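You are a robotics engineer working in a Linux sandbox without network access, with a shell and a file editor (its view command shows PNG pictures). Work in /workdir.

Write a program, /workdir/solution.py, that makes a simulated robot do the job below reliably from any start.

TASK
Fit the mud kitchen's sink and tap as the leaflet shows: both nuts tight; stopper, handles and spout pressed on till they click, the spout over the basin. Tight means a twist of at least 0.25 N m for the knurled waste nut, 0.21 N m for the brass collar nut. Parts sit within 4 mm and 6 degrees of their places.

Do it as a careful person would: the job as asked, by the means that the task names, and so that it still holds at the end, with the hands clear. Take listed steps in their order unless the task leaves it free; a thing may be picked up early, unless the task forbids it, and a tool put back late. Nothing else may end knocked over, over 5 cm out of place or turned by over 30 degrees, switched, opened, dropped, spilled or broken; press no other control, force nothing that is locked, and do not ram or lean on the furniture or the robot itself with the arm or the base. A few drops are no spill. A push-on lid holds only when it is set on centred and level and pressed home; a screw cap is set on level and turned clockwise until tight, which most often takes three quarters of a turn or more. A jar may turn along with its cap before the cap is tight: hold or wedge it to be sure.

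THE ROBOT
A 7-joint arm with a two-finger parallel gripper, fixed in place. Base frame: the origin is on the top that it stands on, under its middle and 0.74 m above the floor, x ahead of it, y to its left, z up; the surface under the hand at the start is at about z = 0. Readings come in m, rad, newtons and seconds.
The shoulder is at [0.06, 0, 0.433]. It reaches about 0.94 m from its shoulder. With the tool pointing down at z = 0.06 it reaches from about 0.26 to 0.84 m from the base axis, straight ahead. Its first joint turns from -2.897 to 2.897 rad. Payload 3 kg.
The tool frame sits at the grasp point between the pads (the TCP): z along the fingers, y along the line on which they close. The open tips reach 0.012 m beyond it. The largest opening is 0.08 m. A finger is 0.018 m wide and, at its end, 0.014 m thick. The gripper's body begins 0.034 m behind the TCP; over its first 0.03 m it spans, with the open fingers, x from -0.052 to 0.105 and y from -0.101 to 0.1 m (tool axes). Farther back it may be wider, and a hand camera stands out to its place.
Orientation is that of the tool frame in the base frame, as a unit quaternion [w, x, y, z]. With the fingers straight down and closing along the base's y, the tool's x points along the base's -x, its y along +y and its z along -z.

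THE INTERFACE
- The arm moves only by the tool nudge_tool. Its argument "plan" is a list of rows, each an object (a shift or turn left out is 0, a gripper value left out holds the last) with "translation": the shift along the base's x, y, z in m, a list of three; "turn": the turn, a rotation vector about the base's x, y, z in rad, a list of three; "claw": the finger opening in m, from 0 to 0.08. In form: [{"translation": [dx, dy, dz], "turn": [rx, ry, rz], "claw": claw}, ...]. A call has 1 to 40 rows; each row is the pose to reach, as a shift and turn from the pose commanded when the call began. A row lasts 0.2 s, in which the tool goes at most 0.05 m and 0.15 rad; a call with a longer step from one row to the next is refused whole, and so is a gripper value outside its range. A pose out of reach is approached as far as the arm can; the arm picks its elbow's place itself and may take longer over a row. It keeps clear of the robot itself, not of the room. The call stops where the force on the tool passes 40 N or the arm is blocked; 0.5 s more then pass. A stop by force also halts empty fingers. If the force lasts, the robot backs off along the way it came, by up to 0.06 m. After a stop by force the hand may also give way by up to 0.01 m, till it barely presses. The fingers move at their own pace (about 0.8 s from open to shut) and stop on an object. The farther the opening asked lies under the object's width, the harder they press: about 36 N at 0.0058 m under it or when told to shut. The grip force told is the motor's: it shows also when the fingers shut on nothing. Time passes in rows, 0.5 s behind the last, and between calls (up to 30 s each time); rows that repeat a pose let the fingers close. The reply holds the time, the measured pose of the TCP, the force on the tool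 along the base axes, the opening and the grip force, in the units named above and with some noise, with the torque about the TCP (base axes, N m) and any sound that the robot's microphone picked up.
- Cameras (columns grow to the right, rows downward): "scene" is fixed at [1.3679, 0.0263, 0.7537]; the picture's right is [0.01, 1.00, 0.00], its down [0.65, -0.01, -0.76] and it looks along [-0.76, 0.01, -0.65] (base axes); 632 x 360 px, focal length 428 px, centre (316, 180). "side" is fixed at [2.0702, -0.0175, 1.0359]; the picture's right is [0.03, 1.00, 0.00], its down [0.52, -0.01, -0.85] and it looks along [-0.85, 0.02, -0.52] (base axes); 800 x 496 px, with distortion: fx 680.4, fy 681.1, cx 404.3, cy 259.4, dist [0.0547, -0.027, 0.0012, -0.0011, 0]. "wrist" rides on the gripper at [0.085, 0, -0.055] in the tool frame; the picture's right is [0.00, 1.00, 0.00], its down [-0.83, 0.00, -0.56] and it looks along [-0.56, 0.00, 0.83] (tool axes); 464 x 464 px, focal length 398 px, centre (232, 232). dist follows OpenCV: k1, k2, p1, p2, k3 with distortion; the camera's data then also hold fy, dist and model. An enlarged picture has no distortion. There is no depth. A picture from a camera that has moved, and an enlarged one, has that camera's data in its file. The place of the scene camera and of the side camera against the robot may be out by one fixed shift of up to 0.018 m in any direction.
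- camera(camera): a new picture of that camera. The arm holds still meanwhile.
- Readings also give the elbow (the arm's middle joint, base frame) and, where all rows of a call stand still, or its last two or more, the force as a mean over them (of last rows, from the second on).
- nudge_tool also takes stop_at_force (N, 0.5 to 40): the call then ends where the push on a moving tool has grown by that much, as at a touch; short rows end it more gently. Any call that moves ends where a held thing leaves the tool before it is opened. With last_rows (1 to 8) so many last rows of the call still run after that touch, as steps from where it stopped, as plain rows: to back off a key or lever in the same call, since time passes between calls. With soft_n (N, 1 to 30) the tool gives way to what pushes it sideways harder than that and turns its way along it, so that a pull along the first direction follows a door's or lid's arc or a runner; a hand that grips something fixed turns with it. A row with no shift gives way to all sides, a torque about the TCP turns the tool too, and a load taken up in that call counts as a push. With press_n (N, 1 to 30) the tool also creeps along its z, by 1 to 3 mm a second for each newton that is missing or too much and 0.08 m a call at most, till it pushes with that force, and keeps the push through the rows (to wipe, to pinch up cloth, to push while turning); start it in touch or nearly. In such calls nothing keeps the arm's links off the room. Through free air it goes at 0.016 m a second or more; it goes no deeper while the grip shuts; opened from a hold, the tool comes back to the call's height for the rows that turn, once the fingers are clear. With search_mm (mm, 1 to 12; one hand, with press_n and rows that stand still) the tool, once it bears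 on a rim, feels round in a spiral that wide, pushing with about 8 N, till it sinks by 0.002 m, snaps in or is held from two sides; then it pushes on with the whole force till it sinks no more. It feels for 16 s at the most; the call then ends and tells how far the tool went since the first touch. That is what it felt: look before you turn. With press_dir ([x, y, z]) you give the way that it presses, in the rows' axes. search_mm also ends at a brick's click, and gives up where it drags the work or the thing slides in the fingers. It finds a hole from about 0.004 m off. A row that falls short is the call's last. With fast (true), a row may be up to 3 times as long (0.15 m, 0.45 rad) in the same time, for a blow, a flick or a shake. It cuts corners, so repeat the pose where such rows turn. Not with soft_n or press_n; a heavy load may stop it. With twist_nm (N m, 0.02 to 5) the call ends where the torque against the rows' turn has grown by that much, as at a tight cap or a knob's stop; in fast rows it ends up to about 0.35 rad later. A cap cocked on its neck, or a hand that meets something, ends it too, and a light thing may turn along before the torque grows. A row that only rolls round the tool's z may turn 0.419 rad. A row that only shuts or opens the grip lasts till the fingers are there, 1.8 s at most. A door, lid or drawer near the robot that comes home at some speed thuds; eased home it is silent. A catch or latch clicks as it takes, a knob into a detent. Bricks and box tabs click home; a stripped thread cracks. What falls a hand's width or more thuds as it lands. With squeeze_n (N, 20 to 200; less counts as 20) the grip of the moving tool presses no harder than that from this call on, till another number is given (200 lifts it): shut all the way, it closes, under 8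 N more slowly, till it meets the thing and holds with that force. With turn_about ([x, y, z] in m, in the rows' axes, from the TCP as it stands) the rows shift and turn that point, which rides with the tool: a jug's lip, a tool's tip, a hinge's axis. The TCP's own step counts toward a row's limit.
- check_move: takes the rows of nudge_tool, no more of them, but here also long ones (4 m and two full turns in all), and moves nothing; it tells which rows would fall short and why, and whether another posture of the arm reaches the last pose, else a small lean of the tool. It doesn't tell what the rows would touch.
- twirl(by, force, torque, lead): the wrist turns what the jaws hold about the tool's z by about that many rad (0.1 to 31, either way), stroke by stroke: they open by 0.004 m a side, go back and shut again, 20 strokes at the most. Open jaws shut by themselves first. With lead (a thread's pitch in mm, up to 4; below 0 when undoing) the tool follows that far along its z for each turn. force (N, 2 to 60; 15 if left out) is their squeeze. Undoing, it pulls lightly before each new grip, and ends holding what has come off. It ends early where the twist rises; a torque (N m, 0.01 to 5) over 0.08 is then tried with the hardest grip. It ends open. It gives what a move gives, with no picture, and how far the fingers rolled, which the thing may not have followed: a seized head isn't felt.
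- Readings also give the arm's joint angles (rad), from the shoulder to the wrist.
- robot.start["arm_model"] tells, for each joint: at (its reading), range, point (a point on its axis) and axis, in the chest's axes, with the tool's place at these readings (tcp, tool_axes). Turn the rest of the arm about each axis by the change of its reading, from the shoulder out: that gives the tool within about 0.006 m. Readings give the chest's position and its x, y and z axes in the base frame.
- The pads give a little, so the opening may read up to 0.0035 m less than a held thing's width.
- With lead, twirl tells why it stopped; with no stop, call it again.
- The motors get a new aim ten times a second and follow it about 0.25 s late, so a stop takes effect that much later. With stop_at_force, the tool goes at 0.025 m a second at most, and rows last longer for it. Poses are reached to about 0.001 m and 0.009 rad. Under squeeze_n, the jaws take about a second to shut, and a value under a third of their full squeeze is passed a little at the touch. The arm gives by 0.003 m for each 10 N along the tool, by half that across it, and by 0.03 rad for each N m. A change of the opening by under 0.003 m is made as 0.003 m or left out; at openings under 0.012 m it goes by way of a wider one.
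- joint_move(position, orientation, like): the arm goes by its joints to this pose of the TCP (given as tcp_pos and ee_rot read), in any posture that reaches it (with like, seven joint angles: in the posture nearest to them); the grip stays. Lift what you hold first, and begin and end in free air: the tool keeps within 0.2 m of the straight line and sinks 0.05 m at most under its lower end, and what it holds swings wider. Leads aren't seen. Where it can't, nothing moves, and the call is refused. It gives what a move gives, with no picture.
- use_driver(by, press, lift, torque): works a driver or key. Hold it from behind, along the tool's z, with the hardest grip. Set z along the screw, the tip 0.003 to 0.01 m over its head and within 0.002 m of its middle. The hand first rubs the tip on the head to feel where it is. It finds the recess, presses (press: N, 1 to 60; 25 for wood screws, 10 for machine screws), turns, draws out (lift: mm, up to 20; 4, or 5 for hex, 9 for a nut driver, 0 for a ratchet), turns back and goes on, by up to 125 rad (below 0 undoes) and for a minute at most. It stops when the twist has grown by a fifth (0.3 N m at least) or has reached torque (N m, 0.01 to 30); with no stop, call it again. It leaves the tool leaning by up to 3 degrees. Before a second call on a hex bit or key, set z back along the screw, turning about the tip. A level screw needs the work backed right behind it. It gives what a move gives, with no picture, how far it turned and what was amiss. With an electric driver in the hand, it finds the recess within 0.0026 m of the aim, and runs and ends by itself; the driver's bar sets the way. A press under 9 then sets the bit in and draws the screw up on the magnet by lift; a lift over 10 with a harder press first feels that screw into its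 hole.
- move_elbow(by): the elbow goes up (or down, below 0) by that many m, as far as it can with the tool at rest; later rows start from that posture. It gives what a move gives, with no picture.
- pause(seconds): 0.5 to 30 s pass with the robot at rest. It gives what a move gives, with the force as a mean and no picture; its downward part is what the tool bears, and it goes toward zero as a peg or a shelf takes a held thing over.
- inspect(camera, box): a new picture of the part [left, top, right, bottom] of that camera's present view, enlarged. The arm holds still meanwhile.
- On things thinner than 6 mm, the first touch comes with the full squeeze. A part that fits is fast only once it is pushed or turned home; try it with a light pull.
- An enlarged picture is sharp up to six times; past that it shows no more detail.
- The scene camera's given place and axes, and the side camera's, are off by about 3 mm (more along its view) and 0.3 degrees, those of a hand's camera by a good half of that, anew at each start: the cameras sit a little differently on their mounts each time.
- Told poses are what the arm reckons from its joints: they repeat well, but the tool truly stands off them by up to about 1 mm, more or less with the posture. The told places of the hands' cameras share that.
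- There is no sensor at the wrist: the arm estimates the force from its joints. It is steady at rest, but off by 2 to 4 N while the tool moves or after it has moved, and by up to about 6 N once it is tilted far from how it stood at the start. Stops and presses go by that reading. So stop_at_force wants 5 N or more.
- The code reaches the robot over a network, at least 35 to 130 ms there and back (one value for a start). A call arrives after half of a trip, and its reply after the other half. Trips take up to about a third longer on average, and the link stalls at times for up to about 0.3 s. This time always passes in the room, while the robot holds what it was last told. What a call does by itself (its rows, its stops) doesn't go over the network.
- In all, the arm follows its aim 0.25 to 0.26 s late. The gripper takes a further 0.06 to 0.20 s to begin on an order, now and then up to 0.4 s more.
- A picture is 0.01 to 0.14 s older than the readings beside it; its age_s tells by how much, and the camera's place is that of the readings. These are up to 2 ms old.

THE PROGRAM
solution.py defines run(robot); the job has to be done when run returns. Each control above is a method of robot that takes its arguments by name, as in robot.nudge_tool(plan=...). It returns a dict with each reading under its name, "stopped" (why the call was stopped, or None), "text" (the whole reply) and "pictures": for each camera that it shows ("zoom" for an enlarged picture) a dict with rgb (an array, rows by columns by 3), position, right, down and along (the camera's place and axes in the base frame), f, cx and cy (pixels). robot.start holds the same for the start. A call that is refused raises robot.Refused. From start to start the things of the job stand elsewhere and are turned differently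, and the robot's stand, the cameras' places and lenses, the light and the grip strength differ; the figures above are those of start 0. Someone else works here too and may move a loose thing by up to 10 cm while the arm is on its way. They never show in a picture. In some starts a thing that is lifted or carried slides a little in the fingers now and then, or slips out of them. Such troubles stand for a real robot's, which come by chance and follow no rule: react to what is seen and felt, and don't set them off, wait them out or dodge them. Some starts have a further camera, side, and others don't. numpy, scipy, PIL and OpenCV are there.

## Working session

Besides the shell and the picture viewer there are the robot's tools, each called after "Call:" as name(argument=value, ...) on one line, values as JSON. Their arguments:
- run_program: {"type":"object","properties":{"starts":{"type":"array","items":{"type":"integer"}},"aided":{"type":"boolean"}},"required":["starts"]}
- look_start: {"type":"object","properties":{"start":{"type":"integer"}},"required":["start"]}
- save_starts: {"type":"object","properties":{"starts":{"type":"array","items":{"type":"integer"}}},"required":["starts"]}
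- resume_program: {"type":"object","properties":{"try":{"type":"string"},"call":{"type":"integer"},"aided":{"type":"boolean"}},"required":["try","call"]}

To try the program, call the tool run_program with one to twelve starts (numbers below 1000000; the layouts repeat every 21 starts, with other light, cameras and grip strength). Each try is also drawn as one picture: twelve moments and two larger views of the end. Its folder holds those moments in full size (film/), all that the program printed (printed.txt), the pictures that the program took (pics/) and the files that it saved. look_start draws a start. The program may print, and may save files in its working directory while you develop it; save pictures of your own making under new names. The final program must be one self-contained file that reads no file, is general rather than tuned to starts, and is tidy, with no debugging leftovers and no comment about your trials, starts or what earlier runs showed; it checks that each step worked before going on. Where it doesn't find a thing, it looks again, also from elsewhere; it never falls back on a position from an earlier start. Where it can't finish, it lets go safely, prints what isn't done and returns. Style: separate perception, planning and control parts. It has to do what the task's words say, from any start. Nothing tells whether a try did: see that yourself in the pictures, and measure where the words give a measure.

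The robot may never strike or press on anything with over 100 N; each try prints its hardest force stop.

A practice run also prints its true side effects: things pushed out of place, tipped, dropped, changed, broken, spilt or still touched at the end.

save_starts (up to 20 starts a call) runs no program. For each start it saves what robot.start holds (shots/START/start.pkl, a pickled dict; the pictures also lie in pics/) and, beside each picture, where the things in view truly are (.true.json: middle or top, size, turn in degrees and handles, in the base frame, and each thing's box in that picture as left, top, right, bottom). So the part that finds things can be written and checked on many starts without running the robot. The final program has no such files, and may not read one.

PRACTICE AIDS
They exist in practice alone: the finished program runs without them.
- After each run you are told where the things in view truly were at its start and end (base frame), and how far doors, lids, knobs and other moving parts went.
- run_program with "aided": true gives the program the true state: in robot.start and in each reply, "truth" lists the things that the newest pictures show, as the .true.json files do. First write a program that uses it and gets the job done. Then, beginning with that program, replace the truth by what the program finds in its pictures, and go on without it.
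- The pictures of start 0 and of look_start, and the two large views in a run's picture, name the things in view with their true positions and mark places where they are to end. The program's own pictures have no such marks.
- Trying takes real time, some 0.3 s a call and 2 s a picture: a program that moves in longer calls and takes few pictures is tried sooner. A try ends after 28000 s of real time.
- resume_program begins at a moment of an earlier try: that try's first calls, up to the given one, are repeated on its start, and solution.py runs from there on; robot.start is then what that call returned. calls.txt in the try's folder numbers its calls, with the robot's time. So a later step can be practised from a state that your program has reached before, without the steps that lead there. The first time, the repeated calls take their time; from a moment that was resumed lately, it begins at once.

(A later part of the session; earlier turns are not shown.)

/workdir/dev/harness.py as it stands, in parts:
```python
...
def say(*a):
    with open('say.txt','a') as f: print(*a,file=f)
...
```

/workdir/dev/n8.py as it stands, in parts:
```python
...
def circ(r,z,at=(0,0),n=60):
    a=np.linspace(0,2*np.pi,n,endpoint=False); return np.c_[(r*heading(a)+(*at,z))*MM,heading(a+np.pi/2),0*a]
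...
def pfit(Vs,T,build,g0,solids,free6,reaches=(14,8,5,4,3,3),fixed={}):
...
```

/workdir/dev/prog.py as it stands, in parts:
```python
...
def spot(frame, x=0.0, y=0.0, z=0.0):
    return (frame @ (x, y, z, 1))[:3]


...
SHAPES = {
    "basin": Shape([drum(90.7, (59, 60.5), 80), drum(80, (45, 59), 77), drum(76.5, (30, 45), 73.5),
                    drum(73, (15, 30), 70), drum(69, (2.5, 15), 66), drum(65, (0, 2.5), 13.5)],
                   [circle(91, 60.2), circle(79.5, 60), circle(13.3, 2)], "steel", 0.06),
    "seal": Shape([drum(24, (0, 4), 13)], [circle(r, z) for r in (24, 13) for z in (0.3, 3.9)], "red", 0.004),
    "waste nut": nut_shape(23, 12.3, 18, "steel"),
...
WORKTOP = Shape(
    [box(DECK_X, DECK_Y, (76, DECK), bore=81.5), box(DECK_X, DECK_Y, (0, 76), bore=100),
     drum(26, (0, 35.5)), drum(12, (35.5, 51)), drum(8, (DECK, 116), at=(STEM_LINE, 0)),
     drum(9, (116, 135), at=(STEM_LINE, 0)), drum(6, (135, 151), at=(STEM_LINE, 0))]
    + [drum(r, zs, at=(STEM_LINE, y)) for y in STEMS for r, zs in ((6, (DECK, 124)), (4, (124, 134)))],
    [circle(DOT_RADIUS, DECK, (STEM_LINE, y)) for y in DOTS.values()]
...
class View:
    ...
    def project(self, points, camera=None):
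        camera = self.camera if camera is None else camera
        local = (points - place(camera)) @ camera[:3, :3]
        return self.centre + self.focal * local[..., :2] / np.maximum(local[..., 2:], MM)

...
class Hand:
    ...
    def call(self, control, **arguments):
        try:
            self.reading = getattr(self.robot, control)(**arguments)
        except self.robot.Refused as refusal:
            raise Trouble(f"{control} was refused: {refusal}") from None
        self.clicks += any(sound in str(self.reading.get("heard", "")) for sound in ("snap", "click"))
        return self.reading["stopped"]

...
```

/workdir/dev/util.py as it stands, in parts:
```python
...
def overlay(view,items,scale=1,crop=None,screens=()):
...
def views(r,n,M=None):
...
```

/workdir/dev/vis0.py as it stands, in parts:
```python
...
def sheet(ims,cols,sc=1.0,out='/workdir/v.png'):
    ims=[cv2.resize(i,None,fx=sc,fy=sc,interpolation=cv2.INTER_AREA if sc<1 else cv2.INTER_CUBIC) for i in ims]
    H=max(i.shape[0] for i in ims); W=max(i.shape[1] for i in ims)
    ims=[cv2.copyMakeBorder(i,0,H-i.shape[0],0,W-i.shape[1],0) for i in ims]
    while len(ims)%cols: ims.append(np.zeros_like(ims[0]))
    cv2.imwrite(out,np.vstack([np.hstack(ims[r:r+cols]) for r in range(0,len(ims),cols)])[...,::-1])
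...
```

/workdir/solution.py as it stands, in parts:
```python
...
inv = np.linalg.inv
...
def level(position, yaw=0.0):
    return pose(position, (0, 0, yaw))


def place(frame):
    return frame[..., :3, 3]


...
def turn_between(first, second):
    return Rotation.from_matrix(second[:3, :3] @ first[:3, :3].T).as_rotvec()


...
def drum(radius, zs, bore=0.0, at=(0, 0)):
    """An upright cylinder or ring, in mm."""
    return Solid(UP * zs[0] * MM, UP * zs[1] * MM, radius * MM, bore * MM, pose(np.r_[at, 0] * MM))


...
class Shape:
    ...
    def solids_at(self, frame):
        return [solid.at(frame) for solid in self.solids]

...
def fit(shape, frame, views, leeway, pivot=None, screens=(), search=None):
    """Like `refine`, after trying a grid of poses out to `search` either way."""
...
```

```bash
cd /workdir; cat > dev/last.sh <<'E'
cd /workdir; d=${1:-$(ls -d runs/* | tail -1)}; cut -c1-200 $d/say.txt
E
sh dev/last.sh | sed 's/The arm.*//' | cut -c1-170
```

```text
   1 nudge 23  t5 [488.5 261.5 485.9] F [1.9, -1.3, -1.5] w 0.0799 q3 0.68 q5 0.15
   2 joint 0  t7 [489.  261.6 486.3] F [1.6, 0.0, -0.6] w 0.0799 q3 0.00 q5 0.25
   5 nudge 8  t10 [558.6   0.7 486.6] F [1.8, 1.7, 1.2] w 0.0799 q3 -0.18 q5 0.03
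   8 nudge 9  t14 [ 464.  -297.4  486.7] F [3.2, 1.3, -0.2] w 0.0799 q3 -0.40 q5 -0.24
   9 joint 0  t15 [ 464.  -297.1  486.2] F [1.8, 0.3, -0.5] w 0.0799 q3 -0.10 q5 -0.28
   12 nudge 12  t20 [ 384.7 -654.1  466.5] F [1.1, 1.6, 0.0] w 0.0799 q3 -0.17 q5 -0.54
   15 nudge 10  t25 [ 275.5 -352.1  466.4] F [3.3, -0.1, 1.2] w 0.0799 q3 -0.14 q5 -0.44
   18 nudge 12  t29 [414.9 -51.1 466.5] F [1.4, -0.6, -1.7] w 0.0799 q3 0.26 q5 -0.03
   19 joint 0  t30 [414.9 -51.4 466.5] F [1.9, -1.1, -1.4] w 0.0799 q3 0.02 q5 -0.06
* 21 leaflet 0.82 [ 163.5 -399.2   -0. ]
   22 nudge 12  t35 [ 308.1 -352.1  264.3] F [0.9, 1.3, 1.3] w 0.0799 q3 -0.46 q5 -0.09
   23 joint 0  t37 [ 308.6 -351.6  264.5] F [1.2, 1.3, 1.2] w 0.0799 q3 -0.17 q5 -0.08
   26 nudge 14  t41 [ 366.1 -411.7  264.6] F [2.0, 0.9, 0.7] w 0.0799 q3 -0.12 q5 -0.02
   29 nudge 7  t44 [ 409.  -395.4  265.1] F [0.5, 1.4, 0.9] w 0.0799 q3 -0.00 q5 0.00
   32 nudge 22  t51 [ 383.4 -327.2  265.8] F [1.7, 0.9, -1.0] w 0.0799 q3 -0.17 q5 0.04
   33 nudge 12  t54 [ 368.  -293.6  264.6] F [1.9, 0.4, 1.9] w 0.0799 q3 -0.16 q5 0.04
* 35 W [ 433.6 -350.1   -0.5] [0.006 0.012 0.002] mount [ 88.4   0.6 -57.8]
* 35 search basin 0.86 (array([ 472.9, -654. ,   -0. ]), 0)
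* 35 search seal 0.86 (array([ 288.4, -590.6,   16. ]), 0)
* 35 search waste nut 0.85 (array([ 258.6, -695.7,    0. ]), 0)
* 35 search stopper 0.74 (array([ 332.5, -672.9,    0. ]), 0)
* 35 search gasket 0.70 (array([291.4, -55.4,  20. ]), 81)
* 35 search bridge 0.74 (array([394.9,  11.8,   0. ]), 95)
* 35 search collar nut 0.85 (array([ 518., -129.,    0.]), 0)
* 35 search red handle 0.68 (array([481.1, -51.9,   0. ]), 49)
* 35 search blue handle 0.79 (array([522.9,  28.9,   0. ]), 30)
* 35 search spout 0.66 (array([274.8, -31.6,   0. ]), -98)
===== basin
   36 nudge 14  t70 [ 381.3 -654.4  104.8] F [0.7, 2.7, 2.2] w 0.0799 q3 -0.04 q5 0.42
* 38 confirm basin sup 0.12 col 0.49 [ 480.5 -646.3   -0. ] d [7.6 7.7 0. ] r [0. 0. 0.]
   39 nudge 12  t74 [ 435.1 -668.5  322.3] F [1.0, 0.5, -0.2] w 0.0799 q3 -0.10 q5 0.71
* 41 search basin 0.81 (array([ 426. , -739.8,    0. ]), 0)
   42 nudge 7  t78 [ 380.  -660.9  105.6] F [1.2, 0.4, 1.6] w 0.0799 q3 -0.25 q5 0.49
* 44 confirm basin sup 0.85 col 0.99 [ 425.9 -739.6    0. ] d [-0.1  0.2  0. ] r [0. 0. 0.]
   45 nudge 1  t80 [ 380.3 -660.7  104.5] F [0.9, -0.2, 2.3] w 0.0451 q3 -0.25 q5 0.49
   46 nudge 12 {'stop_at_force': 10} t83 [ 387.6 -673.4   46.6] F [0.6, 1.1, 3.2] w 0.0451 q3 -0.23 q5 0.49
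* 48 confirm basin sup 0.81 col 0.94 [ 425.9 -739.8    0. ] d [-0.1 -0.2  0. ] r [0. 0. 0.]
   49 nudge 1  t85 [ 387.6 -673.4   46.7] F [0.5, 1.1, 3.1] w 0.0451 q3 -0.23 q5 0.49
   50 nudge 4  t87 [ 387.7 -674.2   48.8] F [0.7, 1.3, 4.7] w 0.0041 q3 -0.22 q5 0.50
   51 nudge 6  t89 [ 387.4 -673.2   86. ] F [1.5, 0.3, -1.8] w 0.0033 q3 -0.25 q5 0.49
* 53 confirm basin sup 0.89 col 0.98 [ 421.1 -735.8   30.2] d [-2.1  0.9 -0.4] r [-0.028 -0.011  0.   ]
   54 nudge 26  t98 [ 387.3 -409.5  184. ] F [0.4, 0.5, -1.1] w 0.0033 q3 0.16 q5 0.38
   55 nudge 2  t99 [ 386.8 -409.1  158.7] F [1.6, 0.4, -0.5] w 0.0033 q3 0.16 q5 0.39
* 57 confirm basin sup 0.82 col 0.99 [ 431.3 -350.6  110.2] d [ 1.4 -1.  -2.2] r [ 0.003 -0.01  -0.   ]
* 57 local 0.60 [-0.41 -0.15 -0.  ]
   58 nudge 1  t101 [ 389.8 -409.3  156.8] F [0.7, 1.8, -1.2] w 0.0033 q3 0.16 q5 0.39
   59 nudge 2  t102 [ 389.9 -408.8  156.4] F [0.6, 2.0, -0.8] w 0.0033 q3 0.16 q5 0.39
   60 nudge 2  t103 [ 389.  -409.7  156.7] F [1.1, 2.2, -1.3] w 0.0033 q3 0.16 q5 0.39
* 62 confirm basin sup 0.81 col 0.98 [ 433.3 -350.5  108.4] d [ 0. -0. -0.] r [ 0.  0. -0.]
* 62 local 0.70 [-0.13 -0.32 -0.  ]
   63 nudge 1  t105 [ 389.6 -408.4  157.2] F [1.1, 2.0, -0.6] w 0.0033 q3 0.16 q5 0.39
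   64 nudge 2  t106 [ 389.6 -408.5  157.2] F [1.2, 2.0, -0.6] w 0.0033 q3 0.16 q5 0.39
   65 nudge 2  t107 [ 389.  -409.4  156.6] F [2.2, 1.5, -0.1] w 0.0033 q3 0.16 q5 0.39
   66 nudge 13 {'stop_at_force': 7} t110 [ 388.9 -409.8  110.9] F [0.7, 1.2, 1.4] w 0.0033 q3 0.16 q5 0.40 stopped in row 13: the force on the tool changed by as much as 
* 66 set on basin 63.1441
   67 nudge 4  t112 [ 390.7 -410.   115.5] F [3.8, 6.5, 10.9] w 0.0333 q3 0.16 q5 0.40
   68 nudge 6  t114 [ 381.3 -421.2  153.4] F [1.3, 2.2, 0.2] w 0.0344 q3 0.15 q5 0.39
   69 nudge 4  t116 [ 381.3 -421.2  153.3] F [0.4, 2.1, 0.5] w 0.0795 q3 0.14 q5 0.38
   70 nudge 8  t118 [ 353.  -350.8  255.7] F [1.8, 0.5, -0.6] w 0.0795 q3 0.12 q5 0.00
* 72 confirm basin sup 0.81 col 1.00 [ 435.3 -348.4   34.5] d [ 1.7  1.6 -1. ] r [ 0.001 -0.006  0.   ]
* 72 inspect basin [ 0.002 -0.001  0.006]
===== seal
   73 nudge 8  t122 [ 310.2 -558.3  148.7] F [1.6, 3.0, 0.6] w 0.0795 q3 0.12 q5 -0.13
   74 nudge 4  t123 [ 288.8 -591.    89.1] F [1.9, 2.1, 0.3] w 0.0795 q3 0.11 q5 -0.18
* 76 confirm seal sup 0.80 col 0.81 [ 288.4 -590.8   16. ] d [-0.  -0.2  0. ] r [0. 0. 0.]
   77 nudge 1  t126 [ 288.9 -590.7   89.3] F [2.1, 2.2, 0.0] w 0.0648 q3 0.11 q5 -0.18
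   78 nudge 13 {'stop_at_force': 10} t129 [ 289.  -590.6   28.5] F [-0.3, 0.8, 1.4] w 0.0648 q3 0.09 q5 -0.19
* 80 confirm seal sup 0.55 col 0.77 [ 287.4 -591.4   16. ] d [-0.9 -0.6  0. ] r [0. 0. 0.]
   81 nudge 1  t131 [ 287.5 -592.1   28.8] F [0.9, 1.1, 1.0] w 0.0648 q3 0.09 q5 -0.19
   82 nudge 2  t132 [ 287.2 -591.2   29.1] F [0.6, 0.6, 0.6] w 0.0648 q3 0.09 q5 -0.19
   83 nudge 4  t133 [ 287.2 -591.3   29.2] F [0.8, 1.7, 0.8] w 0.0459 q3 0.10 q5 -0.18
   84 nudge 5  t135 [ 286.7 -591.1   69.6] F [2.2, 1.3, -0.7] w 0.0459 q3 0.12 q5 -0.18
* 86 confirm seal sup 0.74 col 0.79 [ 291.  -587.3   52.6] d [-5.6 -0.   3.6] r [ 0.009 -0.037 -0.   ]
   87 nudge 4  t138 [ 300.9 -578.2  134.1] F [0.7, 1.4, 0.3] w 0.0459 q3 0.14 q5 -0.17
   88 nudge 18  t142 [ 432.1 -355.    82.5] F [1.3, 1.7, 1.5] w 0.0459 q3 0.11 q5 -0.40
* 90 confirm seal sup 0.73 col 0.79 [ 434.5 -349.3   64.5] d [-1.2  0.1  1.2] r [-0.007 -0.01   0.   ]
* 90 local 0.00 [0. 0. 0.]
   91 nudge 1  t144 [ 431.4 -355.6   83.5] F [2.1, 1.9, 1.2] w 0.0459 q3 0.11 q5 -0.41
* 93 confirm seal sup 0.72 col 0.80 [ 433.7 -350.2   65.4] d [ 0.3 -0.  -0.2] r [-0.002  0.003  0.   ]
* 93 local 0.00 [0. 0. 0.]
   94 nudge 1  t146 [ 431.4 -355.4   83.4] F [2.1, 1.7, 1.2] w 0.0459 q3 0.11 q5 -0.41
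   95 nudge 4 {'stop_at_force': 7} t147 [ 430.9 -355.    68.1] F [0.3, 2.0, 0.5] w 0.0459 q3 0.09 q5 -0.42
* 95 set on seal 50.5813
   96 nudge 4  t149 [ 430.9 -354.9   68.1] F [0.3, 2.1, 0.5] w 0.0648 q3 0.09 q5 -0.42
   97 nudge 6  t151 [ 431.5 -353.8  112.9] F [1.5, 0.7, -0.1] w 0.0648 q3 0.15 q5 -0.39
   98 nudge 4  t152 [ 431.5 -353.9  112.9] F [1.6, 0.7, -0.1] w 0.0799 q3 0.15 q5 -0.39
   99 nudge 3  t154 [ 425.2 -372.2  159.9] F [1.1, 1.3, 0.2] w 0.0799 q3 0.27 q5 -0.27
   100 joint 0  t155 [ 425.1 -372.5  160. ] F [0.4, 2.1, 0.8] w 0.0799 q3 0.01 q5 0.02
* 102 confirm seal sup 0.75 col 0.76 [ 431.5 -354.1   49.1] d [-3.2 -3.3 -1. ] r [ 0.038 -0.043 -0.   ]
* 102 inspect seal [0.004 0.011 0.057]
===== waste nut
   103 nudge 19  t161 [ 258.7 -695.9   80.6] F [1.8, 0.8, 1.0] w 0.0799 q3 0.01 q5 -0.02
* 105 confirm waste nut sup 0.89 col 0.95 [ 258.8 -696.4    0. ] d [ 0.2 -0.7  0. ] r [0. 0. 0.]
   106 nudge 1  t163 [ 259.2 -696.5   80.5] F [1.2, 0.6, 0.9] w 0.0618 q3 0.01 q5 -0.02
   107 nudge 12 {'stop_at_force': 10} t166 [ 258.7 -696.9   21.3] F [1.6, 0.1, 1.3] w 0.0618 q3 0.01 q5 -0.02
* 109 confirm waste nut sup 0.87 col 0.97 [ 258.7 -696.6    0. ] d [-0.2 -0.3  0. ] r [0. 0. 0.]
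   110 nudge 1  t168 [ 258.6 -696.6   19.9] F [1.1, -0.1, 1.4] w 0.0618 q3 0.01 q5 -0.02
   111 nudge 2  t169 [ 259.  -696.8   21.4] F [1.6, 0.4, 0.3] w 0.0618 q3 0.01 q5 -0.02
   112 nudge 2  t170 [ 258.9 -696.7   21.3] F [1.5, 0.5, 0.3] w 0.0618 q3 0.01 q5 -0.02
   113 nudge 4  t172 [ 258.2 -696.2   21.3] F [1.5, 0.5, 0.1] w 0.044 q3 0.01 q5 -0.02
   114 nudge 6  t174 [ 258.5 -695.7   61.4] F [1.6, 0.8, -1.9] w 0.044 q3 0.02 q5 -0.03
* 116 confirm waste nut sup 0.88 col 0.98 [ 258.5 -696.5   40.4] d [ 0.3  0.3 -0.4] r [-0.001  0.002  0.   ]
   117 nudge 18  t179 [ 434.1 -350.1  151.1] F [1.4, 1.6, 0.6] w 0.044 q3 0.05 q5 -0.07
   118 nudge 5  t181 [ 433.7 -349.1   86.3] F [-0.3, 0.7, 0.3] w 0.044 q3 0.04 q5 -0.09
* 120 confirm waste nut sup 0.87 col 0.99 [ 433.7 -349.4   65.1] d [-0.3  0.   0.3] r [ 0.001 -0.001 -0.   ]
* 120 local 0.00 [0. 0. 0.]
   121 nudge 1  t183 [ 433.8 -350.4   87. ] F [0.3, 2.0, -0.2] w 0.044 q3 0.04 q5 -0.09
   122 nudge 2  t184 [ 432.8 -349.7   87. ] F [1.3, 1.1, -0.2] w 0.044 q3 0.04 q5 -0.09
   123 nudge 2  t185 [ 432.8 -349.6   86.9] F [1.2, 1.1, -0.3] w 0.044 q3 0.04 q5 -0.09
   124 nudge 5 {'stop_at_force': 7} t187 [ 434.4 -349.2   70.9] F [2.7, 1.5, 2.4] w 0.044 q3 0.03 q5 -0.10 stopped in row 5: the force on the tool changed by as much as w
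* 124 set on waste nut 50.1783
   125 nudge 8 {'press_n': 10} t189 [ 434.5 -349.3   70.9] F [1.8, 5.2, 10.0] w 0.044 q3 0.04 q5 -0.10
   126 twirl 0 {'by': 25, 'force': 15, 'torque': 0.35, 'lead': 1.5} t266 [ 433.6 -350.3   65.2] F [2.8, 1.0, 0.6] w 0.0673 q3 -0.29 q5 0.69 fingers rolled: 19.478 strokes
   127 twirl 0 {'by': 25, 'force': 15, 'torque': 0.35, 'lead': 1.5} t302 [ 433.  -350.    64.3] F [1.3, 0.8, 1.0] w 0.0677 q3 -0.06 q5 0.18 fingers rolled: 1.449 strokes:
* 127 screwed waste nut 43.5777 the twist at the wrist rose to the torque asked for
   128 nudge 4  t304 [ 433.  -350.    64.3] F [1.2, 0.8, 1.1] w 0.0618 q3 -0.06 q5 0.18
   129 nudge 6  t306 [ 433.  -350.1  109.2] F [1.1, 0.6, 0.7] w 0.0618 q3 -0.09 q5 0.16
   130 nudge 4  t307 [ 433.  -350.2  109.1] F [1.2, 0.6, 0.8] w 0.0795 q3 -0.09 q5 0.16
   131 nudge 3  t309 [ 410.2 -341.6  159.9] F [2.8, 1.4, -0.2] w 0.0795 q3 -0.14 q5 0.15
* 133 confirm waste nut sup 0.87 col 1.00 [ 433.5 -350.8   42.4] d [ 0.6  0.9 -0.7] r [-0.005 -0.006  0.   ]
* 133 inspect waste nut [ 0.001 -0.     0.008]
===== stopper
   134 nudge 17  t314 [ 332.1 -673.1   87. ] F [1.2, 1.3, 1.4] w 0.0795 q3 -0.11 q5 0.15
* 136 confirm stopper sup 0.78 col 0.83 [ 332.  -673.1    0. ] d [-0.4 -0.2  0. ] r [0. 0. 0.]
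   137 nudge 1  t317 [ 332.5 -672.9   87.2] F [1.5, 1.1, 0.8] w 0.0396 q3 -0.11 q5 0.15
   138 nudge 13 {'stop_at_force': 10} t320 [ 331.9 -673.7   27. ] F [2.6, 1.7, 1.7] w 0.0396 q3 -0.10 q5 0.15
* 140 confirm stopper sup 0.75 col 0.93 [ 331.8 -673.3    0. ] d [-0.2 -0.2  0. ] r [0. 0. 0.]
   141 nudge 1  t322 [ 332.  -673.6   27. ] F [2.6, 1.6, 1.7] w 0.0396 q3 -0.10 q5 0.15
   142 nudge 2  t323 [ 331.  -672.9   27.2] F [2.6, 2.0, 1.4] w 0.0396 q3 -0.10 q5 0.15
   143 nudge 2  t324 [ 332.7 -672.8   26.8] F [1.9, 2.8, 0.7] w 0.0396 q3 -0.10 q5 0.15
   144 nudge 4  t325 [ 332.7 -672.8   26.8] F [1.7, 2.9, 0.3] w 0.0141 q3 -0.10 q5 0.15
   145 nudge 6  t327 [ 332.4 -672.4   65.9] F [1.8, 1.5, -0.1] w 0.0141 q3 -0.11 q5 0.15
* 147 confirm stopper sup 0.56 col 0.88 [ 331.9 -673.    39.4] d [-0.6  0.   0.7] r [ 0.008  0.006 -0.   ]
   148 nudge 17  t333 [ 434.  -350.   135.1] F [1.3, 1.7, 1.5] w 0.0141 q3 0.12 q5 -0.14
   149 nudge 2  t334 [ 433.4 -349.9  102.9] F [1.8, 0.4, 1.6] w 0.0144 q3 0.10 q5 -0.16
* 151 confirm stopper sup 0.64 col 0.99 [ 433.3 -349.5   75.5] d [-0.4  0.6  0.2] r [-0.012 -0.01  -0.   ]
* 151 local 0.86 [ 0.07 -0.12  0.  ]
   152 nudge 1  t336 [ 433.4 -349.8  103.1] F [0.8, 1.3, 1.7] w 0.0144 q3 0.09 q5 -0.17
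   153 nudge 7 {'stop_at_force': 7} t338 [ 433.6 -350.4   82.6] F [1.9, 0.2, 1.4] w 0.0144 q3 0.07 q5 -0.18 stopped in row 7: the force on the tool changed by as much as 
* 153 set on stopper 55.326
   154 nudge 8 {'press_n': 12} t340 [ 433.9 -350.4   82.3] F [1.1, 1.5, 10.5] w 0.0144 q3 0.07 q5 -0.18
   155 nudge 8 {'press_n': 20} t342 [ 433.8 -350.1   80.8] F [-3.4, 5.5, 19.2] w 0.0144 q3 0.07 q5 -0.18 heard: snap
* 155 clicked stopper 53.526 1
   156 nudge 1  t343 [ 433.7 -350.1   80.8] F [1.6, 1.2, 3.7] w 0.0144 q3 0.07 q5 -0.18
   157 nudge 4  t345 [ 433.7 -350.1   80.8] F [2.1, 0.4, 1.4] w 0.0396 q3 0.07 q5 -0.18
   158 nudge 6  t347 [ 432.6 -350.   124.6] F [2.2, 2.4, -0.4] w 0.0396 q3 0.10 q5 -0.17
   159 nudge 4  t349 [ 432.7 -350.   124.5] F [2.2, 2.5, -0.4] w 0.0795 q3 0.10 q5 -0.17
   160 nudge 2  t350 [ 416.5 -368.1  158.5] F [3.1, 0.3, -0.2] w 0.0795 q3 0.10 q5 -0.10
* 162 confirm stopper sup 0.73 col 0.89 [ 434.  -350.1   52.6] d [-0.  -0.2 -0.5] r [ 0.011  0.016 -0.   ]
* 162 inspect stopper [ 0.001 -0.001  0.019]
===== gasket
   163 nudge 34  t360 [ 291.1 -121.5   91.7] F [2.9, 2.2, 2.3] w 0.0795 q3 0.32 q5 1.51
   164 joint 0  t361 [ 292.5 -121.5   99.5] F [0.0, 0.6, 0.8] w 0.0795 q3 -0.01 q5 1.50
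   165 nudge 1  t362 [ 282.1 -117.1   91.6] F [3.3, 1.3, -0.1] w 0.0795 q3 0.01 q5 1.62
* 167 confirm gasket sup 0.75 col 0.85 [291.4 -55.5  20. ] d [-0.  0.  0.] r [0.   0.   0.01]
   168 nudge 1  t364 [ 282.1 -117.    91.5] F [2.7, 1.1, 0.5] w 0.0555 q3 0.01 q5 1.61
   169 nudge 13 {'stop_at_force': 10} t367 [ 284.7 -104.7   33. ] F [0.9, 0.4, 0.1] w 0.0555 q3 -0.03 q5 1.98
* 171 confirm gasket sup 0.59 col 0.86 [291.5 -55.5  20. ] d [ 0.  -0.2  0. ] r [0.    0.    0.001]
   172 nudge 1  t369 [ 284.3 -104.9   32. ] F [0.9, 0.8, -0.4] w 0.0555 q3 -0.04 q5 1.99
   173 nudge 2  t370 [ 284.4 -104.9   32. ] F [0.9, 0.8, -0.4] w 0.0555 q3 -0.04 q5 1.99
   174 nudge 2  t371 [ 283.7 -105.3   33. ] F [0.5, 0.6, -0.2] w 0.0555 q3 -0.04 q5 1.98
   175 nudge 4  t373 [ 283.7 -105.3   33. ] F [0.2, 0.6, -0.2] w 0.0366 q3 -0.04 q5 1.98
   176 nudge 6  t374 [ 284.3 -105.    73.2] F [1.5, 1.3, 0.7] w 0.0366 q3 0.02 q5 1.79
* 178 confirm gasket sup 0.69 col 0.90 [291.8 -55.   58.2] d [-0.1 -0.4  1.9] r [-0.    -0.011  0.011]
   179 nudge 17  t381 [ 297.7 -401.   208.1] F [1.6, 1.1, -0.2] w 0.0366 q3 -0.45 q5 0.34
   180 joint 0  t382 [ 297.7 -401.5  208.5] F [0.1, 2.1, 0.1] w 0.0366 q3 -0.03 q5 0.18
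   181 nudge 2  t383 [ 297.7 -401.3  179.6] F [1.5, 1.3, -0.1] w 0.0366 q3 -0.03 q5 0.19
* 183 confirm gasket sup 0.72 col 0.73 [ 297.7 -350.3  165.8] d [ 0.1  0.  -0.1] r [-0.002  0.002  0.003]
* 183 local 0.97 [-0.22  1.01  0.  ]
   184 nudge 1  t385 [ 297.7 -401.1  179.6] F [1.1, 1.2, 0.6] w 0.0366 q3 -0.03 q5 0.18
   185 nudge 10 {'stop_at_force': 7} t388 [ 298.2 -400.8  144.9] F [0.2, 1.9, 4.6] w 0.0366 q3 -0.02 q5 0.20
* 185 set on gasket 131.3085
   186 nudge 4  t390 [ 298.3 -400.6  144. ] F [1.5, 2.1, 1.4] w 0.0559 q3 -0.02 q5 0.21
   187 nudge 6  t391 [ 297.8 -409.9  188.1] F [1.5, 0.8, 0.4] w 0.0559 q3 -0.04 q5 0.18
   188 nudge 23  t397 [ 297.5 -349.6  200.3] F [1.7, -0.8, 0.3] w 0.0559 q3 0.10 q5 -0.04
   189 nudge 2  t398 [ 297.5 -349.6  170.3] F [3.3, -0.2, 2.3] w 0.0559 q3 0.13 q5 -0.12
   190 nudge 4  t399 [ 297.4 -349.7  170.5] F [3.0, -0.2, 1.9] w 0.0448 q3 0.14 q5 -0.11
   191 nudge 11 {'stop_at_force': 20} t402 [ 297.8 -350.4  138.6] F [0.6, 1.1, 1.3] w 0.0448 q3 0.09 q5 -0.15 stopped in row 9: the force on the tool changed by as much a
* 191 flatten 0.1386
   192 nudge 5  t403 [ 297.8 -349.7  171.3] F [1.2, 2.6, 0.3] w 0.0448 q3 0.14 q5 -0.10
   193 nudge 27  t410 [ 297.3 -316.   193.5] F [0.6, 0.9, 1.5] w 0.0448 q3 0.30 q5 -0.08
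   194 joint 0  t411 [ 298.3 -316.5  193.3] F [0.2, 2.1, 1.1] w 0.0448 q3 -0.01 q5 0.02
   195 nudge 2  t412 [ 297.5 -316.   170.1] F [3.3, 0.3, 1.1] w 0.0448 q3 -0.00 q5 0.02
   196 nudge 4  t414 [ 297.5 -316.1  170.2] F [3.2, 0.1, 1.4] w 0.0037 q3 -0.00 q5 0.02
   197 nudge 13 {'stop_at_force': 25} t416 [ 298.  -316.7  138.1] F [1.7, 1.1, 1.3] w 0.0037 q3 0.00 q5 0.02 stopped in row 9: the force on the tool passed its limit at 4
* 197 flatten 0.1381
   198 nudge 5  t418 [ 297.8 -316.6  170.6] F [1.3, 2.2, -0.2] w 0.0037 q3 0.00 q5 0.02
   199 nudge 5  t419 [ 296.8 -383.9  200.5] F [0.9, 2.9, 1.0] w 0.0037 q3 -0.03 q5 0.03
   200 nudge 2  t420 [ 297.  -384.9  170.4] F [1.5, 1.6, 1.0] w 0.0037 q3 -0.03 q5 0.04
   201 nudge 13 {'stop_at_force': 25} t423 [ 297.  -384.3  137.3] F [1.4, -0.8, 2.0] w 0.0037 q3 -0.02 q5 0.04 stopped in row 10: the force on the tool changed by as much
* 201 flatten 0.1373
   202 nudge 5  t424 [ 297.5 -383.5  171.6] F [1.5, 1.5, 0.4] w 0.0037 q3 -0.02 q5 0.03
   203 nudge 4  t427 [ 297.4 -383.8  171.6] F [1.1, 1.5, 0.3] w 0.0795 q3 -0.03 q5 0.02
   204 nudge 4  t428 [ 268.1 -424.6  287.1] F [2.5, 1.1, -0.1] w 0.0795 q3 -0.13 q5 0.01
* 206 confirm gasket sup 0.60 col 0.81 [ 302.6 -346.2  102.9] d [ 3.8 -5.1  9.4] r [-0.035 -0.008 -0.003]
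* 206 inspect gasket [0.006 0.009 0.036]
===== bridge
   207 nudge 19  t434 [404.9  -7.8  89.2] F [2.4, 0.5, 1.7] w 0.0795 q3 -0.05 q5 -0.22
   208 nudge 1  t435 [395.   11.9  83.4] F [1.9, 1.2, 0.9] w 0.0795 q3 -0.06 q5 -0.21
* 210 confirm bridge sup 0.91 col 0.98 [395.6   9.4   0. ] d [-2.4 -0.5  0. ] r [ 0.     0.    -0.002]
   211 nudge 1  t437 [395.7   9.7  83.2] F [2.4, 1.9, 0.4] w 0.0596 q3 -0.06 q5 -0.21
   212 nudge 13 {'stop_at_force': 10} t440 [396.1   9.4  23.5] F [1.4, 1.9, 1.6] w 0.0596 q3 -0.08 q5 -0.20
* 214 confirm bridge sup 0.84 col 0.91 [395.5   9.4   0. ] d [0.  0.1 0. ] r [0.    0.    0.002]
   215 nudge 1  t442 [396.    9.4  22.7] F [1.5, 2.2, 1.8] w 0.0596 q3 -0.08 q5 -0.20
   216 nudge 2  t443 [394.8   9.6  22.7] F [2.2, 2.6, 1.3] w 0.0596 q3 -0.08 q5 -0.20
   217 nudge 2  t444 [395.4   9.5  23. ] F [1.1, 2.2, 0.6] w 0.0596 q3 -0.08 q5 -0.20
   218 nudge 4  t446 [395.3   9.5  22.9] F [1.5, 2.1, 2.4] w 0.0377 q3 -0.08 q5 -0.21
   219 nudge 6  t448 [395.1   9.5  63.4] F [0.9, 0.2, 0.0] w 0.0377 q3 -0.08 q5 -0.23
* 221 confirm bridge sup 0.85 col 0.96 [395.1   9.7  40. ] d [-0.2  0.1  0.4] r [-0.003 -0.004  0.002]
   222 nudge 14  t453 [ 354.3 -284.6  198.1] F [2.8, 1.6, 0.1] w 0.0377 q3 -0.12 q5 0.02
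   223 nudge 7  t455 [ 297.8 -349.9  189.4] F [2.5, 0.8, -0.9] w 0.0377 q3 -0.18 q5 0.06
* 225 confirm bridge sup 0.83 col 0.98 [ 297.7 -350.   165.5] d [0.1 0.  0.2] r [0.001 0.005 0.   ]
* 225 local 0.00 [0. 0. 0.]
   226 nudge 1  t457 [ 297.7 -349.9  189.6] F [2.7, 0.6, -0.4] w 0.0377 q3 -0.17 q5 0.08
   227 nudge 2  t458 [ 297.5 -350.2  189. ] F [1.9, 0.5, -0.5] w 0.0377 q3 -0.17 q5 0.08
   228 nudge 18 {'stop_at_force': 7} t461 [ 297.5 -350.   148.1] F [1.0, 2.1, 1.3] w 0.0377 q3 -0.16 q5 0.20 stopped in row 12: the force on the tool changed by as much a
* 228 set on bridge 125.1269
Traceback (most recent call last):
  File "solution.py", line 1412, in devrun
    try: body(tap)
         ~~~~^^^^^
  File "solution.py", line 1419, in body
    say('=====',name); f.install(name)
                       ~~~~~~~~~^^^^^^
  File "solution.py", line 1353, in install
    self.set_on(name)
    ~~~~~~~~~~~^^^^^^
  File "solution.py", line 1272, in set_on
    raise Trouble(f"the {name} does not go onto its seat")
<run_path>.Trouble: the bridge does not go onto its seat

real time 464
```

```bash
cd /workdir; cat > dev/ov.py <<'E'
"""ov.py run start call[:name][:z] ... : overlays of the noted fits"""
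from util import *
import os
r,n=int(sys.argv[1]),int(sys.argv[2]); N=pickle.load(open(f'/workdir/runs/{r:03d}_start{n}/notes.pkl','rb'))
Vs={v.n:v for v in views(r,n)}; ims=[]
for a in sys.argv[3:]:
    zoom=a.endswith('z'); raw=a.startswith('r'); c=int(a.strip('zr')); v=Vs[c]; items=[]
    for e in N:
        if e[0]==c and e[1]!='calib':
            v.camera=e[3][-1]; items.append((WORKTOP if e[1]=='worktop' else SHAPES[e[1]],e[2]))
    crop=(v.project(spot(items[0][1],z=items[0][0].top/2)),120) if zoom and items else None
    im=overlay(v,[] if raw else items,1,crop); cv2.putText(im,a,(5,20),0,0.6,(255,0,255),2); ims.append(im)
sheet(ims,min(4,len(ims)),0.85 if len(ims)>3 else 1)
E
cat > dev/s.sh <<'E'
cd /workdir; d=${1:-$(ls -d runs/* | tail -1)}; grep -v '^   ' $d/say.txt | sed 's/  */ /g; s/\[ /[/g; s/confirm //; s/array//g' | cut -c1-150
E
cd dev; python ov.py 31 6 80z 86z 93z 102z 183 r206 206 225
```

```text
(no output)
```

View /workdir/v.png

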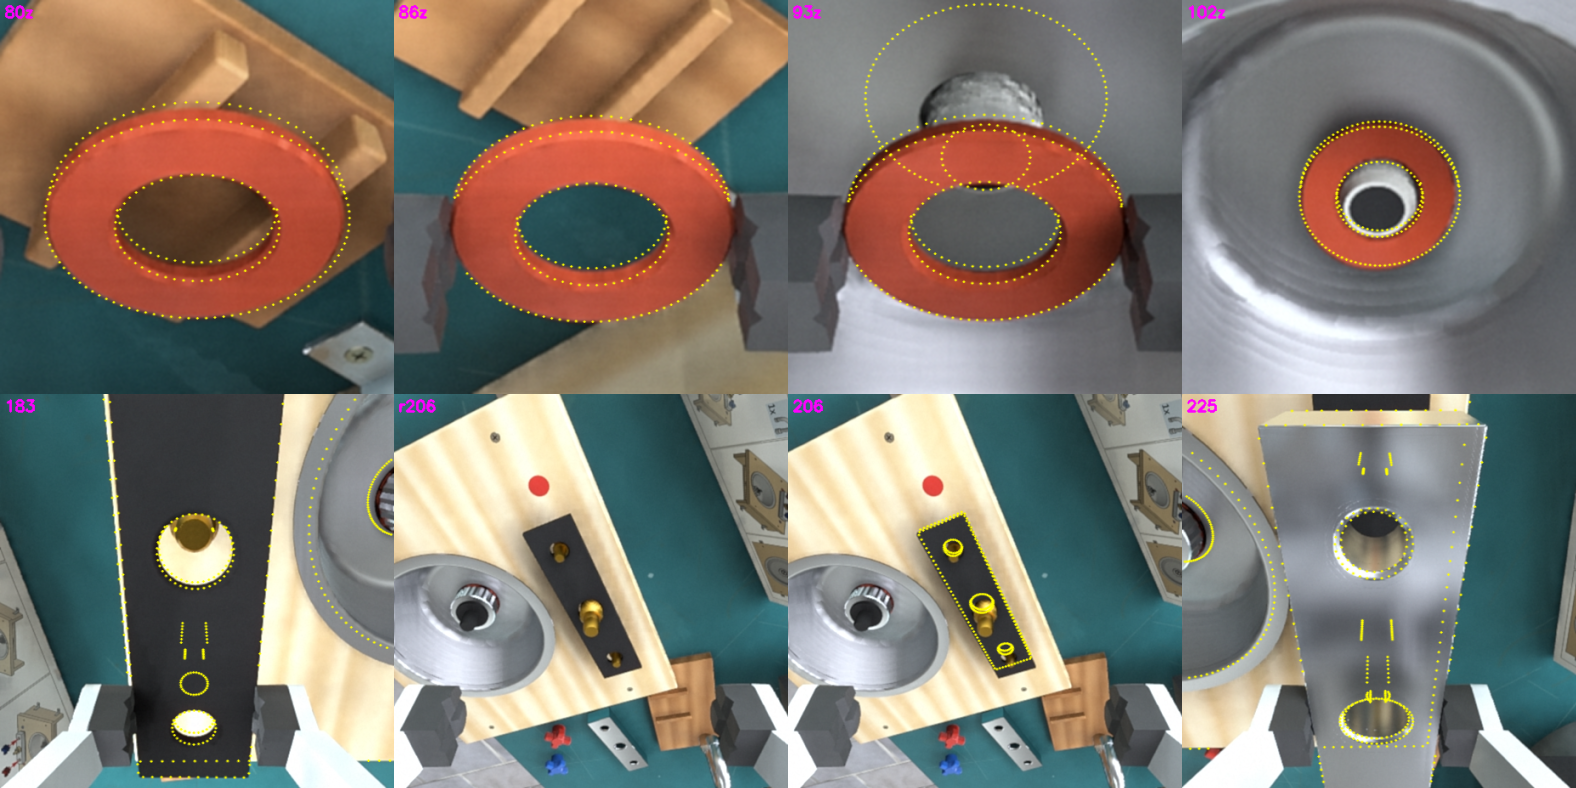

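```bash
cd /workdir/dev; cat > p6.py <<'E'
from n8 import *
N=pickle.load(open('/workdir/runs/031_start6/notes.pkl','rb')); W,M=[e for e in N if e[1]=='calib'][0][2:]
Vs={v.n:v for v in views(31,6,M)}
v=Vs[206]
F,s=fit(SHAPES['gasket'],W@level((-.136,0,.121),np.pi/2),[v],[.003,.003,.004,.05,.05,.05],screens=WORKTOP.solids_at(W))
print(s,place(inv(W)@F)*1e3,turn_between(W@level((0,0,0),np.pi/2),F))
c=v.project(place(F))
ims=[overlay(v,[],1.4,(c,110)),overlay(v,[(SHAPES['gasket'],F),(WORKTOP,W)],1.4,(c,110))]
T=level((0.2884,-0.5908,0.016))
ims+=pfit([Vs[76],Vs[80]],T,lambda g:[circ(g['r'],g['h']),circ(g['r0'],g['z0']),circ(g['i'],g['h']),circ(g['i0'],g['z0'])],dict(r=23.5,r0=23.5,h=4,z0=0,i=13.3,i0=13.3),lambda g:[drum(g['r']-.3,(g['z0']+.1,g['h']-.1),g['i']+.3)],np.array([1,1,0,0,0,0.]),(6,4,3,3))[0][1:]
sheet(ims,3,0.9)
E
python p6.py; grep -n "gasket" -A3 ../runs/020_start6/solution.py | tail -5; tail -25 ../runs/021_start6/solution.py | cut -c1-220
```

```text
0.9171396553744069 [-133.81    1.71  116.15] [ 0.03 -0.05  0.  ]
  pos [ 289.07 -590.15   16.  ] [ 0. -0.  0.] off [ 0.09  0.08 -0.09 -0.08] med 0.31
   {'r': 24.23, 'r0': 24.2, 'h': 2.0, 'z0': -0.29, 'i': 13.01, 'i0': 13.17}
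142:    a.go(claw=0.055,hold=4); full(a,'g open'); say(thing(a,'gasket'))
143:    a.go(a.p+Z*0.1); full(a,'g after'); say(thing(a,'gasket'))
144-    P,yaw=where(a,'bridge')
145-    pick(a,'bridge',yaw,0.012,0.06)
146-    R=Rz(np.pi/2-yaw)@a.R
    for z in zs:
        a.go(G+Z*z+c,stop_at_force=7,verbose=False)
        e=a.pos-G; say('   ',z,np.round(e[:2]*1e3,1),np.round(c[:2]*1e3,1),a.last['wrist_force'],a.last['stopped'] and 'STOP')
        if a.last['stopped']: return False
        c[:2]-=0.5*e[:2]
    return True
def run(robot):
    a=mk(robot)
    G=np.array([0.2977,-0.3930,0])
    servo(a,G,np.arange(0.162,0.104,-0.004)); full(a,'g down'); say(thing(a,'gasket')); watch(a,MID+Z*0.13,0.08)
    a.go(claw=0.055,hold=4); full(a,'g open'); say(thing(a,'gasket'))
    a.go(a.p+Z*0.1); full(a,'g after'); say(thing(a,'gasket'))
    P,yaw=where(a,'bridge')
    pick(a,'bridge',yaw,0.012,0.06)
    R=Rz(np.pi/2-yaw)@a.R
    a.go(a.p+Z*0.06); a.go(MID+Z*0.22,R)
    a.go(MID+Z*0.188,hold=1); full(a,'b hover'); t=thing(a,'bridge'); say(t)
    servo(a,MID+[0,0.0006,0],np.arange(0.178,0.11,-0.005)); full(a,'b down'); say(thing(a,'bridge')); watch(a,MID+Z*0.13,0.08)
    a.go(claw=0.055,hold=4); say(thing(a,'bridge'))
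    a.go(a.p+Z*0.1); full(a,'b after')
    pick(a,'collar',-0.3,0.002,0.055)
    a.go(a.p+Z*0.06); a.go(MID+Z*0.22,down(0.))
    a.go(MID+Z*0.175,hold=1); full(a,'c hover'); say(thing(a,'collar'))
    servo(a,MID,np.arange(0.168,0.11,-0.004)); full(a,'c down'); say(thing(a,'collar')); watch(a,MID+Z*0.13,0.08)
    savelog()
```

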